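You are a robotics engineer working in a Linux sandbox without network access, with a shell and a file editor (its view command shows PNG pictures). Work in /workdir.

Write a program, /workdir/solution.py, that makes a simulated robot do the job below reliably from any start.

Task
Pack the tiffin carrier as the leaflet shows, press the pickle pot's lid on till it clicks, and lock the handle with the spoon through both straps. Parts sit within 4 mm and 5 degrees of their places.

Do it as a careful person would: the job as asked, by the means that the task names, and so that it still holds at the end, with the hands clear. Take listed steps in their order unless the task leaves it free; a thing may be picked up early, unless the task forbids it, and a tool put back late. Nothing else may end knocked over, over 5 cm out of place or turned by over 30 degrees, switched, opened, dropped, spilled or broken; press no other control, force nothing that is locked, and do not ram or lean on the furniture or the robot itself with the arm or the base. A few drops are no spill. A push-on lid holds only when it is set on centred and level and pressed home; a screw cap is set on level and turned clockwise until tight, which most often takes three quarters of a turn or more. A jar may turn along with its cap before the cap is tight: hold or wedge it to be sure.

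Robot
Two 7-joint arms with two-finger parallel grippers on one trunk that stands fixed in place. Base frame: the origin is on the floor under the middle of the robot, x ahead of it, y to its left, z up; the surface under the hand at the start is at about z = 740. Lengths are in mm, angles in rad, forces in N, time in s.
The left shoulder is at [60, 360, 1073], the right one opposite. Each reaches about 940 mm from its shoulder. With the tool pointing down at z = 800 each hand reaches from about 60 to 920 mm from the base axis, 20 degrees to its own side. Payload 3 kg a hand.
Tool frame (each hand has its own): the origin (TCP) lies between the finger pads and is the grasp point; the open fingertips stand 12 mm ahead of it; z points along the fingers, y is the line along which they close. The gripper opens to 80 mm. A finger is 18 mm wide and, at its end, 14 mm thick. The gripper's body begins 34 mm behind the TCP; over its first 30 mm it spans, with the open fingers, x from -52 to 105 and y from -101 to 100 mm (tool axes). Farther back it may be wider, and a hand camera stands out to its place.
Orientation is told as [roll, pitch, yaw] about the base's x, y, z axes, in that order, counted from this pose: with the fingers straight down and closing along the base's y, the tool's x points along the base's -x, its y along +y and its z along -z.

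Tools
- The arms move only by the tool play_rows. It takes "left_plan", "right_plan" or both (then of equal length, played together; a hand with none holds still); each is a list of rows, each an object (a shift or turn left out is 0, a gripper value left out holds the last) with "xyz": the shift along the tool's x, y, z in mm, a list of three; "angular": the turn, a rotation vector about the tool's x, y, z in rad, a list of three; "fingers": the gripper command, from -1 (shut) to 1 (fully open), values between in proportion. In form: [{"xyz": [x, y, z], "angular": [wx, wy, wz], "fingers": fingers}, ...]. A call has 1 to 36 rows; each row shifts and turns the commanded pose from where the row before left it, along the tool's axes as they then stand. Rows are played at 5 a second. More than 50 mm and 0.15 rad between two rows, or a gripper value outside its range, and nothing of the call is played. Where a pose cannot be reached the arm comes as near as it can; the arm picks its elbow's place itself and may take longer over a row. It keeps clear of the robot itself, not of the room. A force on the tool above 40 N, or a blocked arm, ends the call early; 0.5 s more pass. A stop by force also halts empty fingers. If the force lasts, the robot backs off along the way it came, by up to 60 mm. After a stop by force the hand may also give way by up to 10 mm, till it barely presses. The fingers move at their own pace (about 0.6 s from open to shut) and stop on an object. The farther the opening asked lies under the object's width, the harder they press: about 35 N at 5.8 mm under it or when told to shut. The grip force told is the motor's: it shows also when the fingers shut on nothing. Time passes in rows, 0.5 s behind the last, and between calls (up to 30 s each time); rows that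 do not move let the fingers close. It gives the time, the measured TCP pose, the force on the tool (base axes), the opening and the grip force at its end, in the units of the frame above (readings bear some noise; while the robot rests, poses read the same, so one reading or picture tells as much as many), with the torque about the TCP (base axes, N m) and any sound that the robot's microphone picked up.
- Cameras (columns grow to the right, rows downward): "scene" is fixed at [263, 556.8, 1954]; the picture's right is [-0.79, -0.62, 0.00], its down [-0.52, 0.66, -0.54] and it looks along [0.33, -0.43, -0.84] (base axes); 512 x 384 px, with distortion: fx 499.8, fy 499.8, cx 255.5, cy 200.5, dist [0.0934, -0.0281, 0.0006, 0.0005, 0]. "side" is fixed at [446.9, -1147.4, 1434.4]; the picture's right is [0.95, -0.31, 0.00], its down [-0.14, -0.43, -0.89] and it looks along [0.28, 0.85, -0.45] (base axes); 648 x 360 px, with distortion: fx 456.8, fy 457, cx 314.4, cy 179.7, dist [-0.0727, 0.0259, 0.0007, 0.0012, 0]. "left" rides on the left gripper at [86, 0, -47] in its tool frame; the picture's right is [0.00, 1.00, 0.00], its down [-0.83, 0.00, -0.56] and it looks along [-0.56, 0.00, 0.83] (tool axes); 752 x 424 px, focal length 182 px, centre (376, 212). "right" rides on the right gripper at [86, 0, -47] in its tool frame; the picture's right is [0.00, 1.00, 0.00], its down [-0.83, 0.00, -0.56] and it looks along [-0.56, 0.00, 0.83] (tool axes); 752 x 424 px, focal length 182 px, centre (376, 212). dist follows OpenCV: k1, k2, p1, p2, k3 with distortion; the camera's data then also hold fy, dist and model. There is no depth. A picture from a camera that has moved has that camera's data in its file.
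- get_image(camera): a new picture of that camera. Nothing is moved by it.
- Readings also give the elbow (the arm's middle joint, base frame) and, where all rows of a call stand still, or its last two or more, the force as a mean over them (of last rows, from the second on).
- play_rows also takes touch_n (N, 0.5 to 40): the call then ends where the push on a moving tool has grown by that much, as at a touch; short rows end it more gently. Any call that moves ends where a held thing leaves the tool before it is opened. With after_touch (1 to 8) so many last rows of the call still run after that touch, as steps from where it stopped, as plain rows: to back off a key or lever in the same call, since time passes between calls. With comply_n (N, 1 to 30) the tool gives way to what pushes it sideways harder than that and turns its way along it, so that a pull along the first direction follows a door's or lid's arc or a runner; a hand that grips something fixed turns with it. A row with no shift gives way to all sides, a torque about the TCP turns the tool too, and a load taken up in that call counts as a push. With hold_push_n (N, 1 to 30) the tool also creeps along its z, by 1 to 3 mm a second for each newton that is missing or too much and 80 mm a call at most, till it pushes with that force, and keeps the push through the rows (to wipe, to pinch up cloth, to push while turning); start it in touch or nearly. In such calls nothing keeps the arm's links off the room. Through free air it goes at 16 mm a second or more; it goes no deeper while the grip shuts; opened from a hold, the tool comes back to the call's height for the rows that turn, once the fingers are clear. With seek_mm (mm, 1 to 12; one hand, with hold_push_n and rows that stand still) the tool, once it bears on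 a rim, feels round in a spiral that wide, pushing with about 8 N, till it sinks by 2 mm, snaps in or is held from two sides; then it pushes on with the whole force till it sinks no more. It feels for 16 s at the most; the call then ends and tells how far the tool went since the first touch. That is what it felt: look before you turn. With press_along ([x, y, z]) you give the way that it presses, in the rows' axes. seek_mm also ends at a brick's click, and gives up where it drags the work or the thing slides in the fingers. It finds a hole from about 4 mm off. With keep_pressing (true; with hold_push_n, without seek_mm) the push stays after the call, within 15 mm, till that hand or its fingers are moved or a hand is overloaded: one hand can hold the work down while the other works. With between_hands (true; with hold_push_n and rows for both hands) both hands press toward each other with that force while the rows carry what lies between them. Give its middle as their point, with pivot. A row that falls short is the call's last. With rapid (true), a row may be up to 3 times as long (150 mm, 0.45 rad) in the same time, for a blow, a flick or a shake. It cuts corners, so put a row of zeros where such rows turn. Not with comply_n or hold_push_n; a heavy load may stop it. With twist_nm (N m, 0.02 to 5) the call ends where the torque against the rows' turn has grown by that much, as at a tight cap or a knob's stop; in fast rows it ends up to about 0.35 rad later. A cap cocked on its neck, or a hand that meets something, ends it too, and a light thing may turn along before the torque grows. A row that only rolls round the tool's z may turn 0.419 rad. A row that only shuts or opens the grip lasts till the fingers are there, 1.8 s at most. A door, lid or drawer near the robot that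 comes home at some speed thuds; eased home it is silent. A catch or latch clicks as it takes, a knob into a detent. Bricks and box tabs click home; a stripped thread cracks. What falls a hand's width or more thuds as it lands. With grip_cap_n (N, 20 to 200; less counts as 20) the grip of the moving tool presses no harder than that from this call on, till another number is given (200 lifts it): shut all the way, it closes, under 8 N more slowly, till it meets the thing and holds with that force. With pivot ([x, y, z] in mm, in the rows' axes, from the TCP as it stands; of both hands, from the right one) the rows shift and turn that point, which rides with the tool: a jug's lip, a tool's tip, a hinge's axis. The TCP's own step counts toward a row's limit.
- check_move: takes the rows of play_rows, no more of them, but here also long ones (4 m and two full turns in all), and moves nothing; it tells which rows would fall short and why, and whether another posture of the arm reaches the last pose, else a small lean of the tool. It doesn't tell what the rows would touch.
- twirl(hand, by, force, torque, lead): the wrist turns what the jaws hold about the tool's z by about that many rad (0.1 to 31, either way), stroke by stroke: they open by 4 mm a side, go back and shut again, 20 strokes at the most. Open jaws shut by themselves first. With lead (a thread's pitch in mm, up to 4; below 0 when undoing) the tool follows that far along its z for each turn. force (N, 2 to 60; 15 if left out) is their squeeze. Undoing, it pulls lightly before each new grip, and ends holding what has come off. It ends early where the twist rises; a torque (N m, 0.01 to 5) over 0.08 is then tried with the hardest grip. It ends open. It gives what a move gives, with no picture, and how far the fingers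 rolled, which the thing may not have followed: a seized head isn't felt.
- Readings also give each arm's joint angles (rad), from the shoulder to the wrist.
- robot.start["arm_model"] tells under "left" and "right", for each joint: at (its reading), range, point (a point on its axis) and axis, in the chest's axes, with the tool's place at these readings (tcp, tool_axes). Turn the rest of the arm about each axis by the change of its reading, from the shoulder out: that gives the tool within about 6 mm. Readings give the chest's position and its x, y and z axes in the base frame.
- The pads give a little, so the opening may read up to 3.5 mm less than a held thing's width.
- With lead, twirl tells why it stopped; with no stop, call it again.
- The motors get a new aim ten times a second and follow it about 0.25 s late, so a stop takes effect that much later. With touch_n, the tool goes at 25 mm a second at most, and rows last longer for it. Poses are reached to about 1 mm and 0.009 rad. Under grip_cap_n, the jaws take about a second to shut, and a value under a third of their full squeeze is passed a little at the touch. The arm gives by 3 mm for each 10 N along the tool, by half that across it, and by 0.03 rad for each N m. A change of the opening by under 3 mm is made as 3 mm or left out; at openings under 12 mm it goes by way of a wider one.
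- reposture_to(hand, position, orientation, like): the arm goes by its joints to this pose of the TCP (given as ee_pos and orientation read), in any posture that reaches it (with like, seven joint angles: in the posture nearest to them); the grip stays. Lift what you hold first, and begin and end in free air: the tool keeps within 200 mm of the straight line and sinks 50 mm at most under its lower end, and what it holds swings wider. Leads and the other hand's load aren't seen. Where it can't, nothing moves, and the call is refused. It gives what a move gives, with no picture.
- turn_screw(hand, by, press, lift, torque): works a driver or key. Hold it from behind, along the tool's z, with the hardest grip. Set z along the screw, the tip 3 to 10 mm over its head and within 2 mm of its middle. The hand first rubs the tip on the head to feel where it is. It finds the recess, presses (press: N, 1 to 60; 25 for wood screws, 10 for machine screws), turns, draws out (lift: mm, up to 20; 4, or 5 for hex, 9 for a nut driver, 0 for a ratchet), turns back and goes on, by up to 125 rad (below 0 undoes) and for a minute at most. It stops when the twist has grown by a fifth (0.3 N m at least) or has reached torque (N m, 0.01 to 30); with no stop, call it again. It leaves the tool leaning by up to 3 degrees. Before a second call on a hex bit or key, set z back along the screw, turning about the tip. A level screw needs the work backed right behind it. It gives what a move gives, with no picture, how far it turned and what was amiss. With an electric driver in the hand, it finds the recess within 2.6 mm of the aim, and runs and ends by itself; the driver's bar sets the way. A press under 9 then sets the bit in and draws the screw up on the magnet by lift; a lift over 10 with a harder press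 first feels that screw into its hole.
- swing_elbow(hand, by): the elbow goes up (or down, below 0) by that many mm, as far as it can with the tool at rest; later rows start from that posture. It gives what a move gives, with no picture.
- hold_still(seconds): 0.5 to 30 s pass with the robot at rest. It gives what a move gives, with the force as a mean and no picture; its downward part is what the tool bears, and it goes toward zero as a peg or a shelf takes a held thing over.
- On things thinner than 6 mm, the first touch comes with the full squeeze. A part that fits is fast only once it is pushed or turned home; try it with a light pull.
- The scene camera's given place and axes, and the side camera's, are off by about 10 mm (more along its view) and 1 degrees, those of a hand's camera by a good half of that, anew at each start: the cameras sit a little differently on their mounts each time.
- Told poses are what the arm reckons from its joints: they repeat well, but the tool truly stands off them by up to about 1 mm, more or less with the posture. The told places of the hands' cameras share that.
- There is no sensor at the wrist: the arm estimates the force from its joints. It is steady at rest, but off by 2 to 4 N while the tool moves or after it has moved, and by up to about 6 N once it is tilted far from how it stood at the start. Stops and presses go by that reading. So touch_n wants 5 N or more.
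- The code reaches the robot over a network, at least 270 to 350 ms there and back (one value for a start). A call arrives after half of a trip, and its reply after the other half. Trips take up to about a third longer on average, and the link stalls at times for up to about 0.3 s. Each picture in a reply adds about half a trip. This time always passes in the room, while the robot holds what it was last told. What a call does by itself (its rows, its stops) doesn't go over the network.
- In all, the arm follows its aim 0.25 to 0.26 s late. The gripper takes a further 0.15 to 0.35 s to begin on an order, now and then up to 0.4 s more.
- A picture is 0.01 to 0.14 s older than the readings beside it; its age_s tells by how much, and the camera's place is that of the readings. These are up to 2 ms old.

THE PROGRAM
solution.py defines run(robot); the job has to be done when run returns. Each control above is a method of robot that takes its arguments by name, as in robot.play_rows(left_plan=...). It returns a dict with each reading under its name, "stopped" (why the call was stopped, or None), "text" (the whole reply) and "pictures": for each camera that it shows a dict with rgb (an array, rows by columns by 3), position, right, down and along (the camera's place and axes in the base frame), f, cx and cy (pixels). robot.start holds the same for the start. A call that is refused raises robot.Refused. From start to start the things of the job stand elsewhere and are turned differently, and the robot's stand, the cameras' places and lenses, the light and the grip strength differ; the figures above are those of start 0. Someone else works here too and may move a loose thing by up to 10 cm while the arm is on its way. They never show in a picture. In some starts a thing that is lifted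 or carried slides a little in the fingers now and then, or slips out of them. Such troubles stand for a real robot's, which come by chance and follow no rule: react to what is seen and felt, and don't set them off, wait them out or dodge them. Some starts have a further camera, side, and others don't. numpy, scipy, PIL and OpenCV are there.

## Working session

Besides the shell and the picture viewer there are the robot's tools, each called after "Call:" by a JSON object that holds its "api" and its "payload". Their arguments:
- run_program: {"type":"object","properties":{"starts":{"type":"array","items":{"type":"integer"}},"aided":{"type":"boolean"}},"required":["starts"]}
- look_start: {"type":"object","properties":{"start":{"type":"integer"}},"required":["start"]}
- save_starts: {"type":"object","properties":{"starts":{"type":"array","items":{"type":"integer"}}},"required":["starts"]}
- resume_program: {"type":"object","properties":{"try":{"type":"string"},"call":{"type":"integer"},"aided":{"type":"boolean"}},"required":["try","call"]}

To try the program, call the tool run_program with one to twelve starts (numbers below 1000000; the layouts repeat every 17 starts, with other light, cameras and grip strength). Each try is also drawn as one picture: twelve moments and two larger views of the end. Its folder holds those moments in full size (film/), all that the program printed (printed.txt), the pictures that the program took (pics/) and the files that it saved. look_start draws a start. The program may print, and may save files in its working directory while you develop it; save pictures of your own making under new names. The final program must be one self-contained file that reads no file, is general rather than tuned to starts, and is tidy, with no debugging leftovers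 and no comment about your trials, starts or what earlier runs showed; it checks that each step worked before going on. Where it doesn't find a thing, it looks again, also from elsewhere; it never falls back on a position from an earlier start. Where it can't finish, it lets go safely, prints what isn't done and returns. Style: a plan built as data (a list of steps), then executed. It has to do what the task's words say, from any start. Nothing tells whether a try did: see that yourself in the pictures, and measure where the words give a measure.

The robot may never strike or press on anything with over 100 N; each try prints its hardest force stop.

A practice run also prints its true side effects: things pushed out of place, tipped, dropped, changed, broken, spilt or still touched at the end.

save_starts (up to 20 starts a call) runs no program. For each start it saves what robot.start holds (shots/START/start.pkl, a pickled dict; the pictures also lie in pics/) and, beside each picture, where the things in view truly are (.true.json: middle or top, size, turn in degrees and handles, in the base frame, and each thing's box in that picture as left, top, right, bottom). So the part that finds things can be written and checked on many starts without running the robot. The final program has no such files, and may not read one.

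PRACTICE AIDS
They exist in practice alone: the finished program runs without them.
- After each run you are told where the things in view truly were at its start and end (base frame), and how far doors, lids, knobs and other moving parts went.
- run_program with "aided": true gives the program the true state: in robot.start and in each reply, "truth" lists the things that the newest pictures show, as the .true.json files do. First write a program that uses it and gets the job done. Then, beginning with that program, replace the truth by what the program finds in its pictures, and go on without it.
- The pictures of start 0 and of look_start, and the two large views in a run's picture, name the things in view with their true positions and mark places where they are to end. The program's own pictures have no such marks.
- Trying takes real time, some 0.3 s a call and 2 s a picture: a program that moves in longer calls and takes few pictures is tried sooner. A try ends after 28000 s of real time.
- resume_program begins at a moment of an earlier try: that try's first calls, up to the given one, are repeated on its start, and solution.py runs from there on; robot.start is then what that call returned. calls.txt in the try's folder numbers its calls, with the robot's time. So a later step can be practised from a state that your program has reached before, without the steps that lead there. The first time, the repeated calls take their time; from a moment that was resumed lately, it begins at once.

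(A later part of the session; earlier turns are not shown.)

```bash
cd /workdir && cat src/40_parts.py src/45_finding.py
```

```text
# ---------------------------------------------------------------- the parts
# A part's own frame has its origin under its middle and z up.  The frame's
# straps, the handle's plate and the spoon's stem lie along x.

TIN_RADIUS, TIN_HEIGHT = 57.5, 52.0
STRAP_AT, STRAP_TOP = 60.6, 194.7
SLOT_LOW, SLOT_HIGH = 174.0, 181.5
BOWL_AT, SPOON_TIP, SPOON_TRAVEL = 78.0, -100.0, 168.0
ON_SIDE = pose((0, -25, 19.2), rotation(rad(-93) * X))
STEEL, HOLLOW = dict(contrast=1, layer="white"), dict(contrast=-1, layer="white")
RED, BLUE = dict(contrast=1, layer="red"), dict(contrast=1, layer="blue")


def facing(edges, eye, low=-1.0, high=1.0):
    """The part of a circle whose outward side is turned so far toward the eye."""
    toward = np.sum(edges.outward * unit((eye - edges.points) * (1, 1, 0)), 1)
    return edges.only((toward >= low) & (toward <= high))


def rod_outline(start, end, radius, eye, **look):
    start, end = np.asarray(start, float), np.asarray(end, float)
    axis = unit(end - start)
    to_eye = eye - start - axis * np.dot(eye - start, axis)
    near = min(radius / max(norm(to_eye), 1e-6), 0.99)
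    across = np.cross(axis, unit(to_eye)) * np.sqrt(1 - near ** 2)
    sides = [near * unit(to_eye) + sign * across for sign in (-1, 1)]
    return [line(start + radius * side, end + radius * side, side, **look) for side in sides]


def silhouette(cloud, eye, count, **look):
    """The outline of a convex cloud of points, evenly spread as the eye sees it."""
    sight = cloud - eye
    axes = np.linalg.svd(sight.mean(0)[None])[2]
    flat = sight @ axes[1:].T / (sight @ axes[0])[:, None]
    hull = cv2.convexHull(flat.astype(np.float32), returnPoints=False)[:, 0]
    corners = cloud[np.r_[hull, hull[0]]]
    length = np.r_[0, np.cumsum(norm(np.diff(unit(corners - eye), axis=0)))]
    marks = np.interp(np.linspace(0, length[-1], count, endpoint=False), length, np.arange(len(corners)))
    sides = np.diff(corners, axis=0)[marks.astype(int)]
    points = corners[marks.astype(int)] + (marks % 1)[:, None] * sides
    outward = unit(np.cross(sides, points - eye))
    outward *= np.sign(np.sum(outward * (points - cloud.mean(0)), 1))[:, None]
    return Edges(points, unit(sides), outward, **look)


def not_behind(edges, eye, inside):
    """The points whose line of sight doesn't pass through the space that inside() tells."""
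    depth = np.arange(3.0, 150.0, 3.0)[None, :, None]
    sight = edges.points[:, None] + depth * unit(eye - edges.points)[:, None]
    return edges.only(~inside(sight).any(1))


def in_drum(radius, low, high):
    return lambda p: (norm(p[..., :2]) < radius) & (p[..., 2] > low) & (p[..., 2] < high)


def tin_outline(eye):
    return [circle(TIN_RADIUS, 50.9, **STEEL), circle(54.7, 50.5, **HOLLOW)]


def lid_outline(eye):
    rim = not_behind(circle(TIN_RADIUS, 8.3, **STEEL), eye, in_drum(15, 10, 29))
    knob = dict(weight=2, **HOLLOW)
    return ([rim, facing(circle(13.6, 26.8, 30, **HOLLOW), eye, high=-0.1), facing(circle(13.6, 13, 40, **knob), eye, 0.3)]
            + rod_outline((0, 0, 15), (0, 0, 25), 13.6, eye, **knob))


def pot_outline(eye):
    return [facing(circle(19.7, 27.4, 60, **STEEL), eye, high=-0.3), circle(17.7, 27.4, 60, **HOLLOW),
            facing(circle(22.2, 1.2, 60, weight=0.5, **STEEL), eye, low=0.3)]


def pot_lid_outline(eye):
    return [facing(circle(23.6, 10.8, 72, **BLUE), eye, high=0.0), facing(circle(23.5, 0, 72, **BLUE), eye, low=0.15)]


def pot_lid_inside_outline(eye):
    return pot_lid_outline(eye) + [circle(20.8, 11, 72, contrast=-1, layer="grey")]


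def grip_outline(eye):
    return silhouette(np.vstack([drum(8, -40, 40), drum(6.3, -42, 42)])[:, ::-1] + 42 * Z, eye, 90, weight=1.5, **RED)


def handle_outline(eye):
    top, edges = 3.4, []
    for sign in (-1, 1):
        end = top if sign * eye[0] < 71 else 0.5
        edges += [line((-69, sign * 19, top), (69, sign * 19, top), sign * Y, 3, **STEEL),
                  line((sign * 71, -17, end), (sign * 71, 17, end), sign * X, **STEEL)]
        if sign * eye[0] > 57.3:
            edges.append(line((sign * 64, -11, top), (sign * 64, 11, top), -sign * X, **STEEL))
        if sign * eye[0] < 64:
            edges.append(line((sign * 57.3, -11, top), (sign * 57.3, 11, top), sign * X, **STEEL))

    def in_grip(p):
        return (np.abs(p[..., 0]) < 46) & (np.hypot(p[..., 1], p[..., 2] - 42) < 10)

    return [not_behind(part, eye, in_grip) for part in edges] + [grip_outline(eye)]


def handle_side_outline(eye):
    """The handle on its side: the plate's narrow upper face and the grip."""
    edges = [grip_outline(carry(inverse(ON_SIDE), eye))]
    for sign in (-1, 1):
        face = 2 + 2.2 * sign
        edges += [line((-69, -18.6, face), (69, -18.6, face), sign * Z, 3, **STEEL),
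                  line((sign * 71, -18.6, 1), (sign * 71, -18.6, 3), sign * X, 1, weight=2, **STEEL)]
    return [part.at(ON_SIDE) for part in edges]


def spoon_outline(eye):
    """The spoon's origin lies on the upper face of its stem."""
    angles = np.linspace(-2.6, 2.6, 44)
    bowl = Edges((22.1, 15, 0) * heading(angles) + (BOWL_AT, 0, 0.4),
                 unit((22.1, 15, 0) * heading(angles + np.pi / 2)), heading(angles), **STEEL)
    edges = [bowl, line((SPOON_TIP, -1, 0), (SPOON_TIP, 1, 0), -X, 1, weight=2, **STEEL)]
    for sign in (-1, 1):
        edges += [line((-88, sign * 5, 0), (53, sign * 5, 0), sign * Y, 3, **STEEL),
                  line((-99, sign * 2, 0), (-91, sign * 4.7, 0), sign * Y, 1.5, **STEEL)]
    return edges


def strap_outline(eye, sign, low):
    """One strap from this height up.  Its flanks mirror the room, but its narrow top faces are bright."""
    corners = [(-11.8, low), (-11.8, 185), (-4.5, STRAP_TOP), (4.5, STRAP_TOP), (11.8, 185), (11.8, low)]
    front = 1.5 * np.sign(eye[0] - sign * STRAP_AT)
    edges = []
    for a, b in zip(corners, corners[1:]):
        a, b = np.array([sign * STRAP_AT, *a]), np.array([sign * STRAP_AT, *b])
        along = unit(b - a)
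        outward = np.cross(X, along)
        turned_to_eye = np.dot(outward, unit(eye - a))
        if outward[2] > 0.1 and turned_to_eye > 0.2:
            edges += [line(a + along + x * X, b - along + x * X, x * X, count=7, weight=2, **STEEL)
                      for x in (-1.5, 1.5)]
        else:
            face = -front if turned_to_eye > 0 else front
            edges.append(line(a + along + face * X, b - along + face * X, outward + face * X / 3,
                              6 if norm(b - a) > 30 else 2, weight=0.6))
    return edges


def frame_outline(eye, filled=0.0, low=14.0):
    """Edges of the frame, filled with tins up to a height; the straps from low upward."""
    base = facing(circle(62.0, 4.0, 120, **STEEL), eye, low=0.05 if filled else -1)
    edges = [base.only(np.abs(base.points[:, 1]) > 14)] + strap_outline(eye, -1, low) + strap_outline(eye, 1, low)
    return [not_behind(part, eye, in_drum(TIN_RADIUS + 0.5, 8, filled)) for part in edges] if filled else edges


def leaflet_outline(eye):
    """The leaflet is a tent of card.  Its origin lies in the middle of its front edge."""
    edges = [line((0, -205, 1), (0, 205, 1), -X, 8, **STEEL)]
    for sign in (-1, 1):
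        foot, ridge = np.array([0, sign * 210, 0]), np.array([96, sign * 210, 265])
        knee = foot + 0.15 * (ridge - foot)
        edges += [line(foot, knee, sign * Y, 4, weight=2, **STEEL), line(knee, ridge, sign * Y, 10)]
    return edges


@dataclass
class Solid:
    """An upright column with a rounded, oblong footprint."""
    place: np.ndarray
    half: tuple
    rounding: float
    top: float

    def at(self, place):
        return Solid(place @ self.place, self.half, self.rounding, self.top)

    @property
    def summit(self):
        return self.place[2, 3] + self.top

    def offsets(self, points):
        """How far points lie beside the column, and how far above it."""
        x, y, z = np.moveaxis(points - self.place[:3, 3], -1, 0)
        cos, sin = np.cos(yaw_of(self.place)), np.sin(yaw_of(self.place))
        along, across = np.abs(cos * x + sin * y) - self.half[0], np.abs(cos * y - sin * x) - self.half[1]
        return np.hypot(np.maximum(along, 0), np.maximum(across, 0)) - self.rounding, z - self.top

    def distance(self, points):
        beside, above = self.offsets(points)
        return np.hypot(np.maximum(beside, 0), np.maximum(above, 0)) + np.minimum(np.maximum(beside, above), 0)

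    def underside(self):
        """Points spread over the footprint."""
        reach = np.add(self.half, self.rounding)
        grid = box_corners(*(np.linspace(-r, r, int(r / 9) + 2) for r in reach), (0,))
        over = np.maximum(np.abs(grid[:, :2]) - self.half, 0)
        grid[:, :2] -= np.sign(grid[:, :2]) * unit(over) * np.maximum(norm(over) - self.rounding, 0)[:, None]
        return carry(self.place, grid)


def column(radius, top, half=(0, 0), at=(0, 0, 0)):
    return Solid(pose(at), half, radius, top)


@dataclass(eq=False)
class Hold:
    """A way to hold a part: the tool's pose in the part's frame and what speaks against it."""
    grip: np.ndarray
    cost: float = 0.0


LEANS = {0: 0, -12: 0.3, -24: 1.8, -36: 4, 12: 6}


def holds(point, yaws, leans=LEANS, rolls={0: 0}):
    """Holds at a point.  Leans, and rolls about the part's x, are given in degrees with their cost."""
    return [Hold(pose(point, rotation(rad(roll) * X)) @ tool_pose((0, 0, 0), rad(yaw), rad(lean)),
                 leans[lean] + rolls[roll]) for yaw, lean, roll in itertools.product(yaws, leans, rolls)]


@dataclass(eq=False)
class Part:
    name: str
    outline: callable
    solids: list
    turns: int                  # in how many turns about z it looks the same
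    holds: list = None
    width: float = None         # between the shut fingers
    gape: float = None          # opening of the fingers round it
    seat: np.ndarray = None     # its place in the frame
    hue: float = None           # of the food in it, in degrees
    lying: np.ndarray = None    # if it has fallen over: the pose of its upright form in this one

    def body(self):
        """Convex clouds of points that span the part."""
        return [np.vstack([solid.underside(), solid.underside() + solid.top * Z]) for solid in self.solids]


ROUND = 36


def tin(name, seat, hue):
    return Part(name, tin_outline, [column(TIN_RADIUS, TIN_HEIGHT)], ROUND,
                holds((0, 56, 49.5), (0, 180)), 3.5, 26, pose(seat * Z), hue)


FRAME = Part("frame", frame_outline,
             [column(62, 10)] + [column(0, STRAP_TOP, (1.5, 12), (x, 0, 0)) for x in (-STRAP_AT, STRAP_AT)], 2,
             holds((STRAP_AT, 0, 175), (90, -90)), 3, 30)
RICE, CURRY, SALAD = tin("rice tin", 4, 46), tin("curry tin", 50, 12), tin("salad tin", 96, 80)
POT = Part("pickle pot", pot_outline, [column(22, 28)], ROUND,
           holds((0, 0, 25), (0,)), 44, 53, pose(106 * Z))
POT_LID = Part("pot lid", pot_lid_outline, [column(24, 11)], ROUND,
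               holds((0, 0, 12.5), (0,)), 46.5, 60, pose(127.5 * Z))
LID = Part("tiffin lid", lid_outline, [column(TIN_RADIUS, 12), column(14, 28)], ROUND,
           holds((0, 0, 24.5), (0,)), 27, 46, pose(142 * Z))
HANDLE = Part("handle", handle_outline, [column(0, 4, (71, 19)), column(8, 50, (36, 9))], 2,
              holds((0, 0, 38.5), (0,), {-12: 0, 0: 0.5, -24: 1.5}, {0: 0, -14: 2, 14: 2, -28: 6, 28: 6}),
              15, 36, pose(170 * Z))
SPOON = Part("spoon", spoon_outline, [column(5, 1, (95, 0)), column(15, 1, (7, 0), (BOWL_AT, 0, 0))], 1,
             holds((BOWL_AT, 0, 0), (180,), {15: 0, 22: 0.2}), 27.5, 46, pose((12, 0, 177)))
SPOON_REST = column(0, 18, (60, 16))
SPOON_OVER_REST = 20.5
LEAFLET = Part("leaflet", leaflet_outline,
               [column(0, 53 * (k + 1), (96 - 19 * k, 210), (96, 0, 0)) for k in range(5)], 1)
TINS = [RICE, CURRY, SALAD]
CONTENTS = TINS + [POT, POT_LID, LID, HANDLE, SPOON]
FALLEN = [replace(POT_LID, outline=pot_lid_inside_outline, lying=pose(11 * Z, rotation(np.pi * X))),
          Part(HANDLE.name, handle_side_outline, [column(0, 38, (71, 2), (0, -23, 0)), column(0, 36, (42, 25))], 1,
               holds((54, -23.5, 32), (180,), {0: 0, 12: 2, -12: 3})
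               + holds((-54, -23.5, 32), (0,), {0: 0, 12: 2, -12: 3}), 4, 26, lying=ON_SIDE)]


def forms(part):
    """A part standing upright, and then the ways in which it may lie after a fall."""
    return [form for form in [FRAME, LEAFLET] + CONTENTS + FALLEN if form.name == part.name]


def carrier_outline(packed, low=14.0):
    """The outline of the frame with these parts in it: straps, base and the uppermost tin or lid."""
    tiers = [part for part in TINS + [LID] if part in packed]

    def outline(eye):
        if not tiers:
            return frame_outline(eye, 0, low)
        top = tiers[-1]
        edges = [edges.at(top.seat) for edges in top.outline(eye - top.seat[:3, 3])]
        return edges + frame_outline(eye, top.seat[2, 3] + top.solids[0].top - 3, low)

    return outline


def top_outline(eye):
    """The straps' heads over the packed tins."""
    return frame_outline(eye, 150, 150)


def spoon_pose(frame, tip):
    """The spoon in line with the slots, its tip at this x of the frame."""
    return frame @ pose((tip - SPOON_TIP, 0, (SLOT_LOW + SLOT_HIGH) / 2 + 0.5))


# ---------------------------------------------------------------- finding things

CELL = 2.5


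class Chart:
    """The edges in a set of views, drawn from above as they would lie at a given height."""

    def __init__(self, views, low, high):
        self.views = views
        xs, ys = (np.arange(a, b, CELL) for a, b in zip(low, high))
        self.grid = box_corners(xs, ys, (0,)).reshape(len(xs), len(ys), 3)
        self.free = [1 - view.cover().astype(np.float32) for view in views]
        self.slopes = {}

    def slope(self, layer, height):
        """The mean direction, along x and y, in which a layer grows brighter."""
        if (layer, height) not in self.slopes:
            total, weights = np.zeros((2,) + self.grid.shape[:2], np.float32), 0.05
            for view, free in zip(self.views, self.free):
                points = self.grid + height * Z
                uv = view.project(points)
                weight = (view.inside(uv) & (sample(free, uv) > 0.9)).astype(np.float32)
                weight = cv2.erode(weight, np.ones((5, 5))) * (300 / (norm(points - view.eye) + 100)) ** 2
                flat = cv2.GaussianBlur(sample(view.layer(layer), uv), (0, 0), 0.7)
                slope = np.array(np.gradient(flat))
                total += weight * slope / (np.hypot(*slope) + 6)
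                weights = weights + weight
            self.slopes[layer, height] = (total / weights).astype(np.float32)
        return self.slopes[layer, height]

    def likeness(self, outline, place):
        """For each cell, how well the edges agree with an outline at this height and turn."""
        kernels, total = {}, 0.0
        for edges in outline:
            edges = edges.at(place)
            cells = (edges.points[:, :2] / CELL).round().astype(int)
            for cell, height, outward in zip(cells, edges.points[:, 2], edges.outward):
                kernels.setdefault((edges.layer, 4 * round(height / 4)), []).append(
                    (*cell, *(-edges.contrast * edges.weight * outward[:2])))
            total += edges.weight * len(cells)
        score = np.zeros(self.grid.shape[:2], np.float32)
        for key, taps in kernels.items():
            taps = np.array(taps)
            size = int(np.abs(taps[:, :2]).max())
            for axis, slope in enumerate(self.slope(*key)):
                kernel = np.zeros((2 * size + 1,) * 2, np.float32)
                np.add.at(kernel, tuple(taps[:, :2].astype(int).T + size), taps[:, 2 + axis])
                score += cv2.filter2D(slope, -1, kernel, borderType=cv2.BORDER_CONSTANT)
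        return score / total

    def candidates(self, outline, yaws, height, count=5):
        """The likeliest upright poses of a thing whose origin lies at this height."""
        eyes = 150 * heading(np.pi / 4 + np.pi / 2 * np.arange(4)) + 500 * Z
        marks = [edges for eye in eyes for edges in merged(outline(eye)) if edges.contrast]
        scores = np.array([self.likeness(marks, upright(height * Z, yaw)) for yaw in yaws])
        best, found = scores.max(0), []
        for _ in range(count):
            cell = np.unravel_index(best.argmax(), best.shape)
            found.append(upright(self.grid[cell] + height * Z, yaws[scores[(slice(None), *cell)].argmax()]))
            best[norm(self.grid - self.grid[cell]) < 20] = -1
        return found


def nearest_views(views, point, count=5):
    seeing = [view for view in views if view.sees(point)]
    return sorted(seeing, key=lambda view: norm(view.eye - point))[:count]


def food_hue(views, place):
    ring = carry(place, 38 * heading(np.linspace(0, 2 * np.pi, 24)) + 32 * Z)
    colours = np.vstack([sample(view.rgb, view.project(ring)[None])[0][view.sees(ring)] for view in views])
    red, green, blue = colours.astype(float).T
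    return np.degrees(np.angle(np.sum(red + green * np.exp(2j * np.pi / 3) + blue * np.exp(-2j * np.pi / 3))))


def holds_its_food(part, views, place):
    if part.hue is None:
        return True
    hue = food_hue(views, place)
    return part is min(TINS, key=lambda tin: abs(wrap(tin.hue - hue, 360)))


def table_play(part):
    """How far a first guess of a part that stands on the table may be off."""
    return 6, 6, 2, 0, 0, 0 if part.turns == ROUND else 0.08


def detect(part, outline, chart, height):
    """The best fit of a part in a chart's views, or None.  The leaflet faces the robot; the rest lies any way."""
    spread = np.pi / 4 if part is LEAFLET else np.pi / part.turns
    yaws = [0.0] if part.turns == ROUND else np.arange(-spread, spread, rad(3))
    guesses = chart.candidates(outline, yaws, height)
    if part is FRAME:   # the chart hardly shows its thin straps
        guesses = [guess for place in guesses for guess in turned_copies(place, 40)[:20]]
    best = None
    for guess in guesses:
        views = nearest_views(chart.views, guess[:3, 3])
        if views:
            fit = fit_pose(outline, views, guess, table_play(part), (3, 2, 1.5))
            if (fit.share > (best.share if best else 0.5) and fit.count > 30 and abs(fit.place[2, 3] - height) < 8
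                    and holds_its_food(part, views, fit.place)):
                best = fit
    return best


def confirms(view, outline, place):
    """Whether a view shows this outline at this pose."""
    return fit_pose(outline, [view], place, (1, 1, 1, 0, 0, 0), (2, 1.5)).share > 0.45


def held_pose(part, view, before):
    """The fit of a held part in the tool's frame.  It may have slid along the pads or turned between them."""
    def fit(guess, *reaches):
        play = (1.5, 1.5, 1.5, 0.03, 0.03, 0 if part.turns == ROUND else 0.03)
        return fit_pose(part.outline, [view.from_tool()], guess, play, (*reaches, 6, 3, 1.5, 1.5))

    still = fit(before)
    if still.share > 0.8:
        return still
    slides = [fit(pose(shift, rotation(rad(turn) * Y)) @ before, 20, 12)
              for turn in (-24, -16, -8, 0, 8, 16, 24) for shift in (0 * Z, 6 * Z, 6 * X, -6 * X)]
    best = max(slides, key=lambda slide: slide.count)
    return best if best.count > 1.2 * still.count + 5 and best.share > still.share + 0.1 else still


def displacement(part, one, other):
    """By how much a part's farthest point lies apart in two poses."""
    points = np.vstack(part.body())
    return norm(carry(one, points) - carry(other, points)).max()
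```

```bash
cd /workdir && cat src/50_planning.py src/55_ways.py
```

```text
# ---------------------------------------------------------------- room for the hands

def balls(radius, xs, ys, zs):
    centres = box_corners(xs, ys, zs)
    return np.column_stack([centres, np.full(len(centres), radius)])


HAND = np.vstack([balls(12, (-10, 10), np.linspace(-91, 91, 11), (-46, -70)),
                  balls(16, (-12, 12), np.linspace(-87, 87, 8), (-94,)),
                  balls(10, (-46,), (-8, 8), (-51, -68)),
                  balls(20, (92,), (0,), (-60,)), balls(9, (66,), (0,), (-72,)), balls(9, (46,), (0,), (-81,)),
                  balls(48, (0,), (0,), (-150, -200)), balls(25, (0,), (-68, 68), (-132,))])
# The forearm's balls: how far they lie back from the wrist, how far toward the other arm, and their radius.
FOREARM = np.array([(0, 0, 68), (0, 78, 60), (70, 85, 48), (140, 65, 50), (160, 0, 50), (240, 0, 60)])
NOTHING = np.zeros((0, 4))
MEETING, APART = (600, 0, 1070), 170.0


def finger_balls(*openings):
    return np.vstack([balls(7, (-3, 3), (-opening / 2 - y, opening / 2 + y), (z,))
                      for opening in openings for y, z in ((7.3, 3.5), (11, -8), (19, -22))])


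def placed(shape, tools):
    """Centres and radii of balls given in the tool's frame, for an array of tool poses."""
    centres = np.einsum("nij,kj->nki", tools[:, :3, :3], shape[:, :3]) + tools[:, None, :3, 3]
    return centres, shape[:, 3]


def arm_balls(arm, tools, more=NOTHING):
    """Balls that cover hand, wrist and forearm, and more that ride with the tool."""
    centres, radii = placed(np.vstack([HAND, more]), tools)
    wrist = arm.wrist(tools)
    back = unit(unit(arm.shoulder - wrist) + 0.25 * Z)
    inward = arm.side * unit(np.cross(back, tools[:, :3, 2]))
    forearm = wrist[:, None] + FOREARM[:, :2] @ np.stack([back, inward], 1)
    return np.concatenate([centres, forearm], 1), np.r_[radii, FOREARM[:, 2]]


def clearance(centres, radii, solids, table=-np.inf, ample=60.0):
    """For each pose, the least distance of its balls from the solids and the table."""
    least = np.minimum((centres[..., 2] - radii - table).min(1), ample)
    middles = centres.mean(0)
    spread = norm(centres - middles).max(0) + radii
    for solid in solids:
        near = (solid.distance(middles) - spread < ample) & (centres[..., 2].min(0) - radii < solid.summit + ample)
        if near.any():
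            least = np.minimum(least, (solid.distance(centres[:, near]) - radii[near]).min(1))
    return least


def shortfall(margin, least, ample):
    """No cost with an ample margin, more the smaller it is, and no way under the least."""
    return np.where(margin < least, np.inf, 8 * (np.maximum(ample - margin, 0) / (ample - least)) ** 2)


def within_reach(arm, tool, spare=8.0):
    """The pose, drawn toward the shoulder as far as it must be."""
    for _ in range(2):
        lack = max(spare - arm.spare_reach(tool), 0)
        tool = shifted(tool, lack * unit((arm.shoulder - arm.wrist(tool)) * (1, 1, 0)))
    return tool


def raised(place, height):
    return shifted(place, max(height - place[2, 3], 0) * Z)


def stance_cost(arm, tools, openings, around, under, table, rise=0.0):
    """How awkward each of these tool poses is.

    The fingers may touch the solids under the hand, but not those around it.
    The arm must also reach the pose that lies rise higher.
    """
    higher = tools.copy()
    higher[:, 2, 3] += rise
    turn, turn_left = arm.wrist_turn(tools)
    cost = (shortfall(np.minimum(arm.spare_reach(tools), arm.spare_reach(higher)), 8, 45)
            + shortfall(turn_left, 0.3, 0.7) + 0.1 * turn ** 2)
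    able = np.isfinite(cost)
    if able.any():
        room = np.minimum(clearance(*arm_balls(arm, tools[able]), around + under, table, 22),
                          clearance(*placed(finger_balls(*openings), tools[able]), around, ample=22))
        cost[able] += shortfall(room, 4, 22)
    return cost


def meeting(fallen, grip, giver, taker):
    """How a fallen part passes from one hand to the other: the cost, both tool poses and the new hold."""
    part, grip = forms(fallen)[0], inverse(fallen.lying) @ grip
    places = np.vstack([turned_copies(upright(MEETING, rad(taker.side * yaw)) @ pose(axes=rotation(np.pi / 2 * Y)), 36)
                        for yaw in (90, 60, 120)])

    def strain(arm, tools):
        turn, turn_left = arm.wrist_turn(tools)
        axis, far = tools[:, :3, 2], tools @ pose(-APART * Z)
        in_line = np.sum(axis * unit(arm.wrist(tools) - arm.shoulder - 300 * Z), 1)
        upright_far = np.array([pointing_down(tool) for tool in far])
        reach = np.min([arm.spare_reach(poses) for poses in (tools, far, upright_far)], 0)
        return (shortfall(turn_left, 1, 2) + 0.1 * turn ** 2 + shortfall(reach, 30, 120)
                + shortfall(-in_line, -0.7, -0.2) + 8 * (1 + axis[:, 2]) ** 2)

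    def hand(part, tool):
        centres, radii = placed(np.vstack([HAND, finger_balls(part.gape, part.width)]), tool[None])
        return centres[0], radii

    (others, other_radii), giving, options = hand(fallen, grip), strain(giver, places @ grip), []
    for hold in part.holds:
        for taken in turned_copies(np.eye(4), part.turns) @ hold.grip:
            centres, radii = hand(part, taken)
            room = (norm(centres[:, None] - others) - radii[:, None] - other_radii).min()
            if room > 4:
                cost = hold.cost + shortfall(room, 4, 30) + giving + strain(taker, places @ taken)
                options.append((cost.min(), places[cost.argmin()] @ grip, places[cost.argmin()] @ taken, hold))
    return min(options, key=lambda option: option[0], default=(np.inf, None, None, None))


def look_pose(point, distance, yaw, elevation):
    """The tool pose whose camera looks at a point along yaw, from that far and that high."""
    tool = tool_pose((0, 0, 0), yaw, np.pi / 2 - CAMERA_DIP - elevation)
    camera = tool @ NOMINAL_MOUNT
    return shifted(tool, point - distance * camera[:3, 2] - camera[:3, 3])


# ---------------------------------------------------------------- choosing arms, holds and places

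RELAY_COST, FAILURE_COST = 10.0, 5.0


@dataclass
class Transfer:
    """How an arm takes a part from one pose to another."""
    part: Part
    arm: Arm
    hold: Hold
    grip: np.ndarray            # the tool's pose in the part's frame, as last measured
    source: np.ndarray
    target: np.ndarray
    cost: float


@dataclass
class Layout:
    """Where things are: the loose parts, those in the frame, and what only stands in the way."""
    table: float
    places: dict = field(default_factory=dict)
    packed: tuple = ()
    fixtures: list = field(default_factory=list)
    worktop: np.ndarray = None
    failed: list = field(default_factory=list)      # arms and holds with which a part could not be taken

    def moved(self, part, place):
        others = {other: at for other, at in self.places.items() if other not in forms(part)}
        return replace(self, places={**others, part: place})

    def form_of(self, part):
        """The form in which a part lies, or None if it has not been seen yet."""
        return next((form for form in forms(part) if form in self.places), None)

    def packing(self, part):
        return replace(self, packed=self.packed + (part,))

    def unpacking(self, part):
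        return replace(self, packed=tuple(other for other in self.packed if other is not part))

    def seat(self, part):
        return self.places[FRAME] @ part.seat

    def place(self, part):
        return self.seat(part) if part in self.packed else self.places[part]

    def solids_of(self, parts):
        return [solid.at(self.place(part)) for part in parts for solid in part.solids]

    def solids(self, *but):
        return self.fixtures + self.solids_of(part for part in self.places if part not in but)

    def in_frame(self, part, place):
        return part is not FRAME and norm((place - self.places[FRAME])[:2, 3]) < 20

    def stance(self, arm, part, grip, place):
        """Of a part's poses that look alike, the one in which the arm holds it best, and the cost."""
        places, below, rise, cost = turned_copies(place, part.turns), [], 30, 0
        if self.in_frame(part, place):
            below = [other for other in self.packed if other.turns == ROUND and other is not part]
            rise = max(self.table + STRAP_TOP + 12 - place[2, 3], rise)
            if part is SPOON:
                places = turned_copies(self.places[FRAME], 2) @ part.seat
                cost = stance_cost(arm, places @ pose(SPOON_TRAVEL * X) @ grip, [part.gape], self.solids(part), [],
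                                   self.table)
        under = self.solids_of(below) + [solid.at(place) for solid in part.solids]
        cost += stance_cost(arm, places @ grip, (part.gape, part.width), self.solids(part, *below), under,
                            self.table, rise)
        return places[cost.argmin()], cost.min()

    def hold_cost(self, arm, hold):
        return hold.cost + FAILURE_COST * self.failed.count((arm, hold))

    def pick_up(self, arms, fallen):
        """The best way to take a fallen part up so as to hand it over, or None."""
        best = None
        for hold, (arm, other) in itertools.product(fallen.holds, (arms, arms[::-1])):
            source, cost = self.stance(arm, fallen, hold.grip, self.places[fallen])
            cost += self.hold_cost(arm, hold) + meeting(fallen, hold.grip, arm, other)[0]
            if cost < (best.cost if best else np.inf):
                best = Transfer(fallen, arm, hold, hold.grip, source, source, cost)
        return best

    def transfer(self, arms, part, target):
        """The best way to bring a part straight to a target, or None."""
        best = None
        for hold, arm in itertools.product(sorted(part.holds, key=lambda hold: hold.cost), arms):
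            limit, cost = best.cost if best else np.inf, self.hold_cost(arm, hold)
            if cost < limit:
                end, more = self.stance(arm, part, hold.grip, target)
                cost += more
            if cost < limit:
                source, more = self.stance(arm, part, hold.grip, self.places[part])
                if cost + more < limit:
                    best = Transfer(part, arm, hold, hold.grip, source, end, cost + more)
        return best

    def free_spots(self, part, margin, step):
        """Points of the worktop where the part would stand that far from everything else, and how far."""
        radius = max(norm(solid.underside()[:, :2]).max() for solid in part.solids)
        (x0, y0), (x1, y1) = self.worktop.min(0), self.worktop.max(0)
        spots = box_corners(np.arange(x0, x1, step), np.arange(y0, y1, step), (self.table,))
        spots = spots[[cv2.pointPolygonTest(self.worktop, (x, y), True) > radius for x, y, _ in spots]]
        room = clearance(spots[:, None], np.array([radius]), self.solids(part))
        return spots[room > margin], room[room > margin]

    def relay(self, arms, part):
        """A transfer to a free spot from which the part can then be packed, or None."""
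        spots, room = self.free_spots(part, 20, 30)
        here, frame = self.places[part][:3, 3], self.places[FRAME][:3, 3]
        packer = min(arms, key=lambda arm: norm(arm.shoulder - frame))
        taker = min(arms, key=lambda arm: norm(arm.shoulder - here))
        promise = (sum(np.maximum(norm((spots - arm.shoulder)[:, :2]) - 700, 0) for arm in (packer, taker))
                   + np.maximum(60 - room, 0) + np.maximum(220 - norm(spots - frame), 0) + 0.1 * norm(spots - here))
        best = None
        for spot in spots[np.argsort(promise)[:6]]:
            for yaw in (0,) if part.turns == ROUND else (0, np.pi / 2):
                place = upright(spot, yaw)
                first = self.transfer(arms, part, place)
                second = first and self.moved(part, place).transfer(arms, part, self.seat(part))
                if second and (best is None or first.cost + second.cost + RELAY_COST < best.cost):
                    best = replace(first, cost=first.cost + second.cost + RELAY_COST)
        return best

    def next_transfer(self, arms, part):
        """The next move toward packing a part: to its seat, or to a spot from which that is easier."""
        direct = self.transfer(arms, part, self.seat(part))
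        if part is SPOON or (direct and direct.cost < RELAY_COST + 2):
            return direct
        return min(filter(None, (direct, self.relay(arms, part))), key=lambda move: move.cost, default=None)

    def watch_poses(self, arm, frame, along, holder, holder_tools):
        """Tool poses, low to high, from which an arm sees the spoon's way while the other one holds it."""
        point = carry(frame, (along, 0, SLOT_LOW))
        yaw = yaw_of(frame) + np.pi / 2 * np.sign(np.dot(frame[:3, 1], point - arm.shoulder))
        others, other_radii = arm_balls(holder, holder_tools, finger_balls(SPOON.gape))
        solids = self.solids(SPOON) + [column(20, SLOT_HIGH, (140, 0), (130, 0, 0)).at(frame)]
        poses = []
        for elevation in rad(np.array([10, 27, 45])):
            options = list(itertools.product((165, 200, 240), rad(np.arange(-45, 46, 15))))
            tools = np.array([look_pose(point, distance, yaw + turn, elevation) for distance, turn in options])
            cost = (stance_cost(arm, tools, [80], solids, [], self.table)
                    + [(distance - 165) / 20 + 8 * turn ** 2 for distance, turn in options])
            centres, radii = arm_balls(arm, tools, finger_balls(80))
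            for best in np.argsort(cost)[:np.isfinite(cost).sum()]:
                apart = norm(centres[best][None, :, None] - others[:, None]) - radii[:, None] - other_radii
                if apart.min() > 35:
                    poses.append(tools[best])
                    break
        return poses

    def locking_cost(self, arms):
        move = self.transfer(arms, SPOON, self.seat(SPOON))
        if not move:
            return 1000
        watcher = arms[move.arm is arms[0]]
        tools = np.array([move.target @ pose(back * X) @ move.grip for back in (0, SPOON_TRAVEL)])
        poses = self.watch_poses(watcher, move.target @ inverse(SPOON.seat), STRAP_AT, move.arm, tools)
        return 2 * move.cost + (500, 300, 15, 0)[len(poses)]

    def packing_cost(self, arms, limit=np.inf):
        """How awkward it is to pack what is left, with the frame where it stands."""
        layout, total = self, 0.0
        for part in CONTENTS[:-1]:
            if part not in self.packed and total < limit:
                direct = layout.transfer(arms, part, layout.seat(part))
                if direct and direct.cost < RELAY_COST + 4:
                    total += direct.cost
                else:
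                    total += min(direct.cost if direct else np.inf, RELAY_COST + 4 + layout.awkwardness(arms, part))
                layout = layout.packing(part)
        return total + layout.locking_cost(arms) if total < limit else total

    def awkwardness(self, arms, part):
        """The cost of taking a part up and of packing it, each in its own best way."""
        return sum(min(300, *(hold.cost + self.stance(arm, part, hold.grip, place)[1]
                              for hold in part.holds for arm in arms))
                   for place in (self.places[part], self.seat(part)))

    def frame_move(self, arms):
        """The transfer that brings the frame to where packing is easiest, or None if it may stay."""
        spots, room = self.free_spots(FRAME, 14, 10)
        bowl, across = carry(self.places[SPOON], BOWL_AT * X), self.places[SPOON][:3, 1]
        beside_bowl = spots - bowl - np.clip((spots - bowl) @ across, -90, 90)[:, None] * across
        far = np.sort([norm((spots - arm.shoulder)[:, :2]) for arm in arms], 0)
        promise = (np.maximum(far[0] - 720, 0) + 0.5 * np.clip(far[1] - 740, 0, 120) + np.maximum(45 - room, 0)
                   + 3 * np.maximum(112 - norm(beside_bowl[:, :2]), 0)
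                   + 0.05 * norm(spots - self.places[FRAME][:3, 3]))
        best, limit = None, self.packing_cost(arms) - RELAY_COST / 2
        for _ in range(min(14, len(spots))):
            spot = spots[promise.argmin()]
            promise = promise + 1000 * (norm(spots - spot) < 28)
            for yaw in rad(np.array([90, 70, 110])):
                move = self.transfer(arms, FRAME, upright(spot, yaw))
                if move:
                    cost = move.cost + self.moved(FRAME, move.target).packing_cost(arms, limit - move.cost)
                    if cost < limit:
                        best, limit = move, cost
        return best


# ---------------------------------------------------------------- ways through the room

def load_balls(part, held):
    """The underside of a part that has this pose in the tool's frame."""
    points = carry(held, np.vstack([solid.underside() for solid in part.solids]))
    return np.column_stack([points, np.zeros(len(points))])


def lift_needed(centres, radii, solids, table, margins):
    """For each pose, how far it must rise for its balls to keep its margin."""
    reach = radii + margins[:, None]
    lift = (table + reach - centres[..., 2]).max(1)
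    for solid in solids:
        beside, above = solid.offsets(centres)
        need = np.sqrt(np.maximum(reach ** 2 - np.maximum(beside, 0) ** 2, 0)) - above
        lift = np.maximum(lift, np.where(beside < reach, need, 0).max(1))
    return np.maximum(lift, 0)


def travelled(tools):
    """The level length of a way up to each of its poses; a turn counts as well."""
    steps = norm(np.diff(tools[:, :2, 3], axis=0)) + [70 * gap(a, b)[1] for a, b in zip(tools, tools[1:])]
    return np.r_[0, np.cumsum(steps)]


def over_things(arm, tools, shape, solids, table, slope):
    """A way's poses, each as low as the things below it and the steepest slope allow."""
    ends = tools[[0, -1], 2, 3]
    along = travelled(tools)
    margins = np.clip(5 + 0.3 * np.minimum(along, along[-1] - along), 5, 18)
    apart = np.abs(along[:, None] - along)
    tools = tools.copy()
    tools[:, 2, 3] = ends.min()
    for _ in range(3):
        heights = tools[:, 2, 3] + lift_needed(*arm_balls(arm, tools, shape), solids, table, margins)
        heights = np.maximum(heights, np.maximum(ends[0] - slope * apart[0], ends[1] - slope * apart[-1]))
        if np.abs(heights - tools[:, 2, 3]).max() < 3:
            break
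        tools[:, 2, 3] = (heights - slope * np.maximum(apart - 12, 0)).max(1)
        tools = np.array([within_reach(arm, tool, 1.3 * margin) for tool, margin in zip(tools, margins)])
    return tools


def paced(tools, pace):
    """Poses along a finely drawn way, one for each row."""
    steps = np.array([gap(a, b) for a, b in zip(tools, tools[1:])]) / (pace.shift, pace.turn)
    rows = np.r_[0, np.cumsum(np.maximum(steps.max(1), 1e-6))]
    marks = np.interp(easing(rows[-1]) * rows[-1], rows, np.arange(len(tools)))
    index = np.minimum(marks.astype(int), len(tools) - 2)
    return [between(tools[k], tools[k + 1], mark - k) for k, mark in zip(index, marks)]


def way(arm, target, layout, but=(), load=NOTHING):
    """Poses that lead to a target.  A load goes low, and round other things rather than over them."""
    start, fine = arm.aim, Pace(10, 0.08)
    shape = np.vstack([finger_balls(arm.opening), load])
    routes = [[start] + arm.leg(start, target, fine)]
    if len(load):
        sideways = np.cross(Z, unit((target - start)[:3, 3] * (1, 1, 0)))
        share = np.linspace(0, 1, len(routes[0]))
        for bulge in (-150, -100, -50, 50, 100, 150):
            offsets = bulge * np.minimum(1, 3.5 * np.minimum(share, 1 - share))[:, None] * sideways
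            routes.append([shifted(tool, offset) for tool, offset in zip(routes[0], offsets)])
    best, least = None, np.inf
    for route in routes:
        tools = over_things(arm, np.array(route), shape, layout.solids(*but), layout.table, 2.5 if len(load) else 0.8)
        cost = np.sum(np.diff(travelled(tools)) * (1 + (tools[1:, 2, 3] - tools[:, 2, 3].min()) / 20))
        if route is not routes[0]:
            middles = carry(tools[len(tools) // 2], load[:, :3]).mean(0)
            if cv2.pointPolygonTest(layout.worktop, tuple(middles[:2]), True) < 30:
                continue
        if cost < least:
            best, least = tools, cost
    pace = STEADY if len(load) else BRISK
    poses = arm.leg(start, best[0], pace) if gap(start, best[0])[0] > 1 else []
    poses += paced(best, pace)
    return poses + arm.leg(best[-1], target, pace) if gap(best[-1], target)[0] > 0.1 else poses
```

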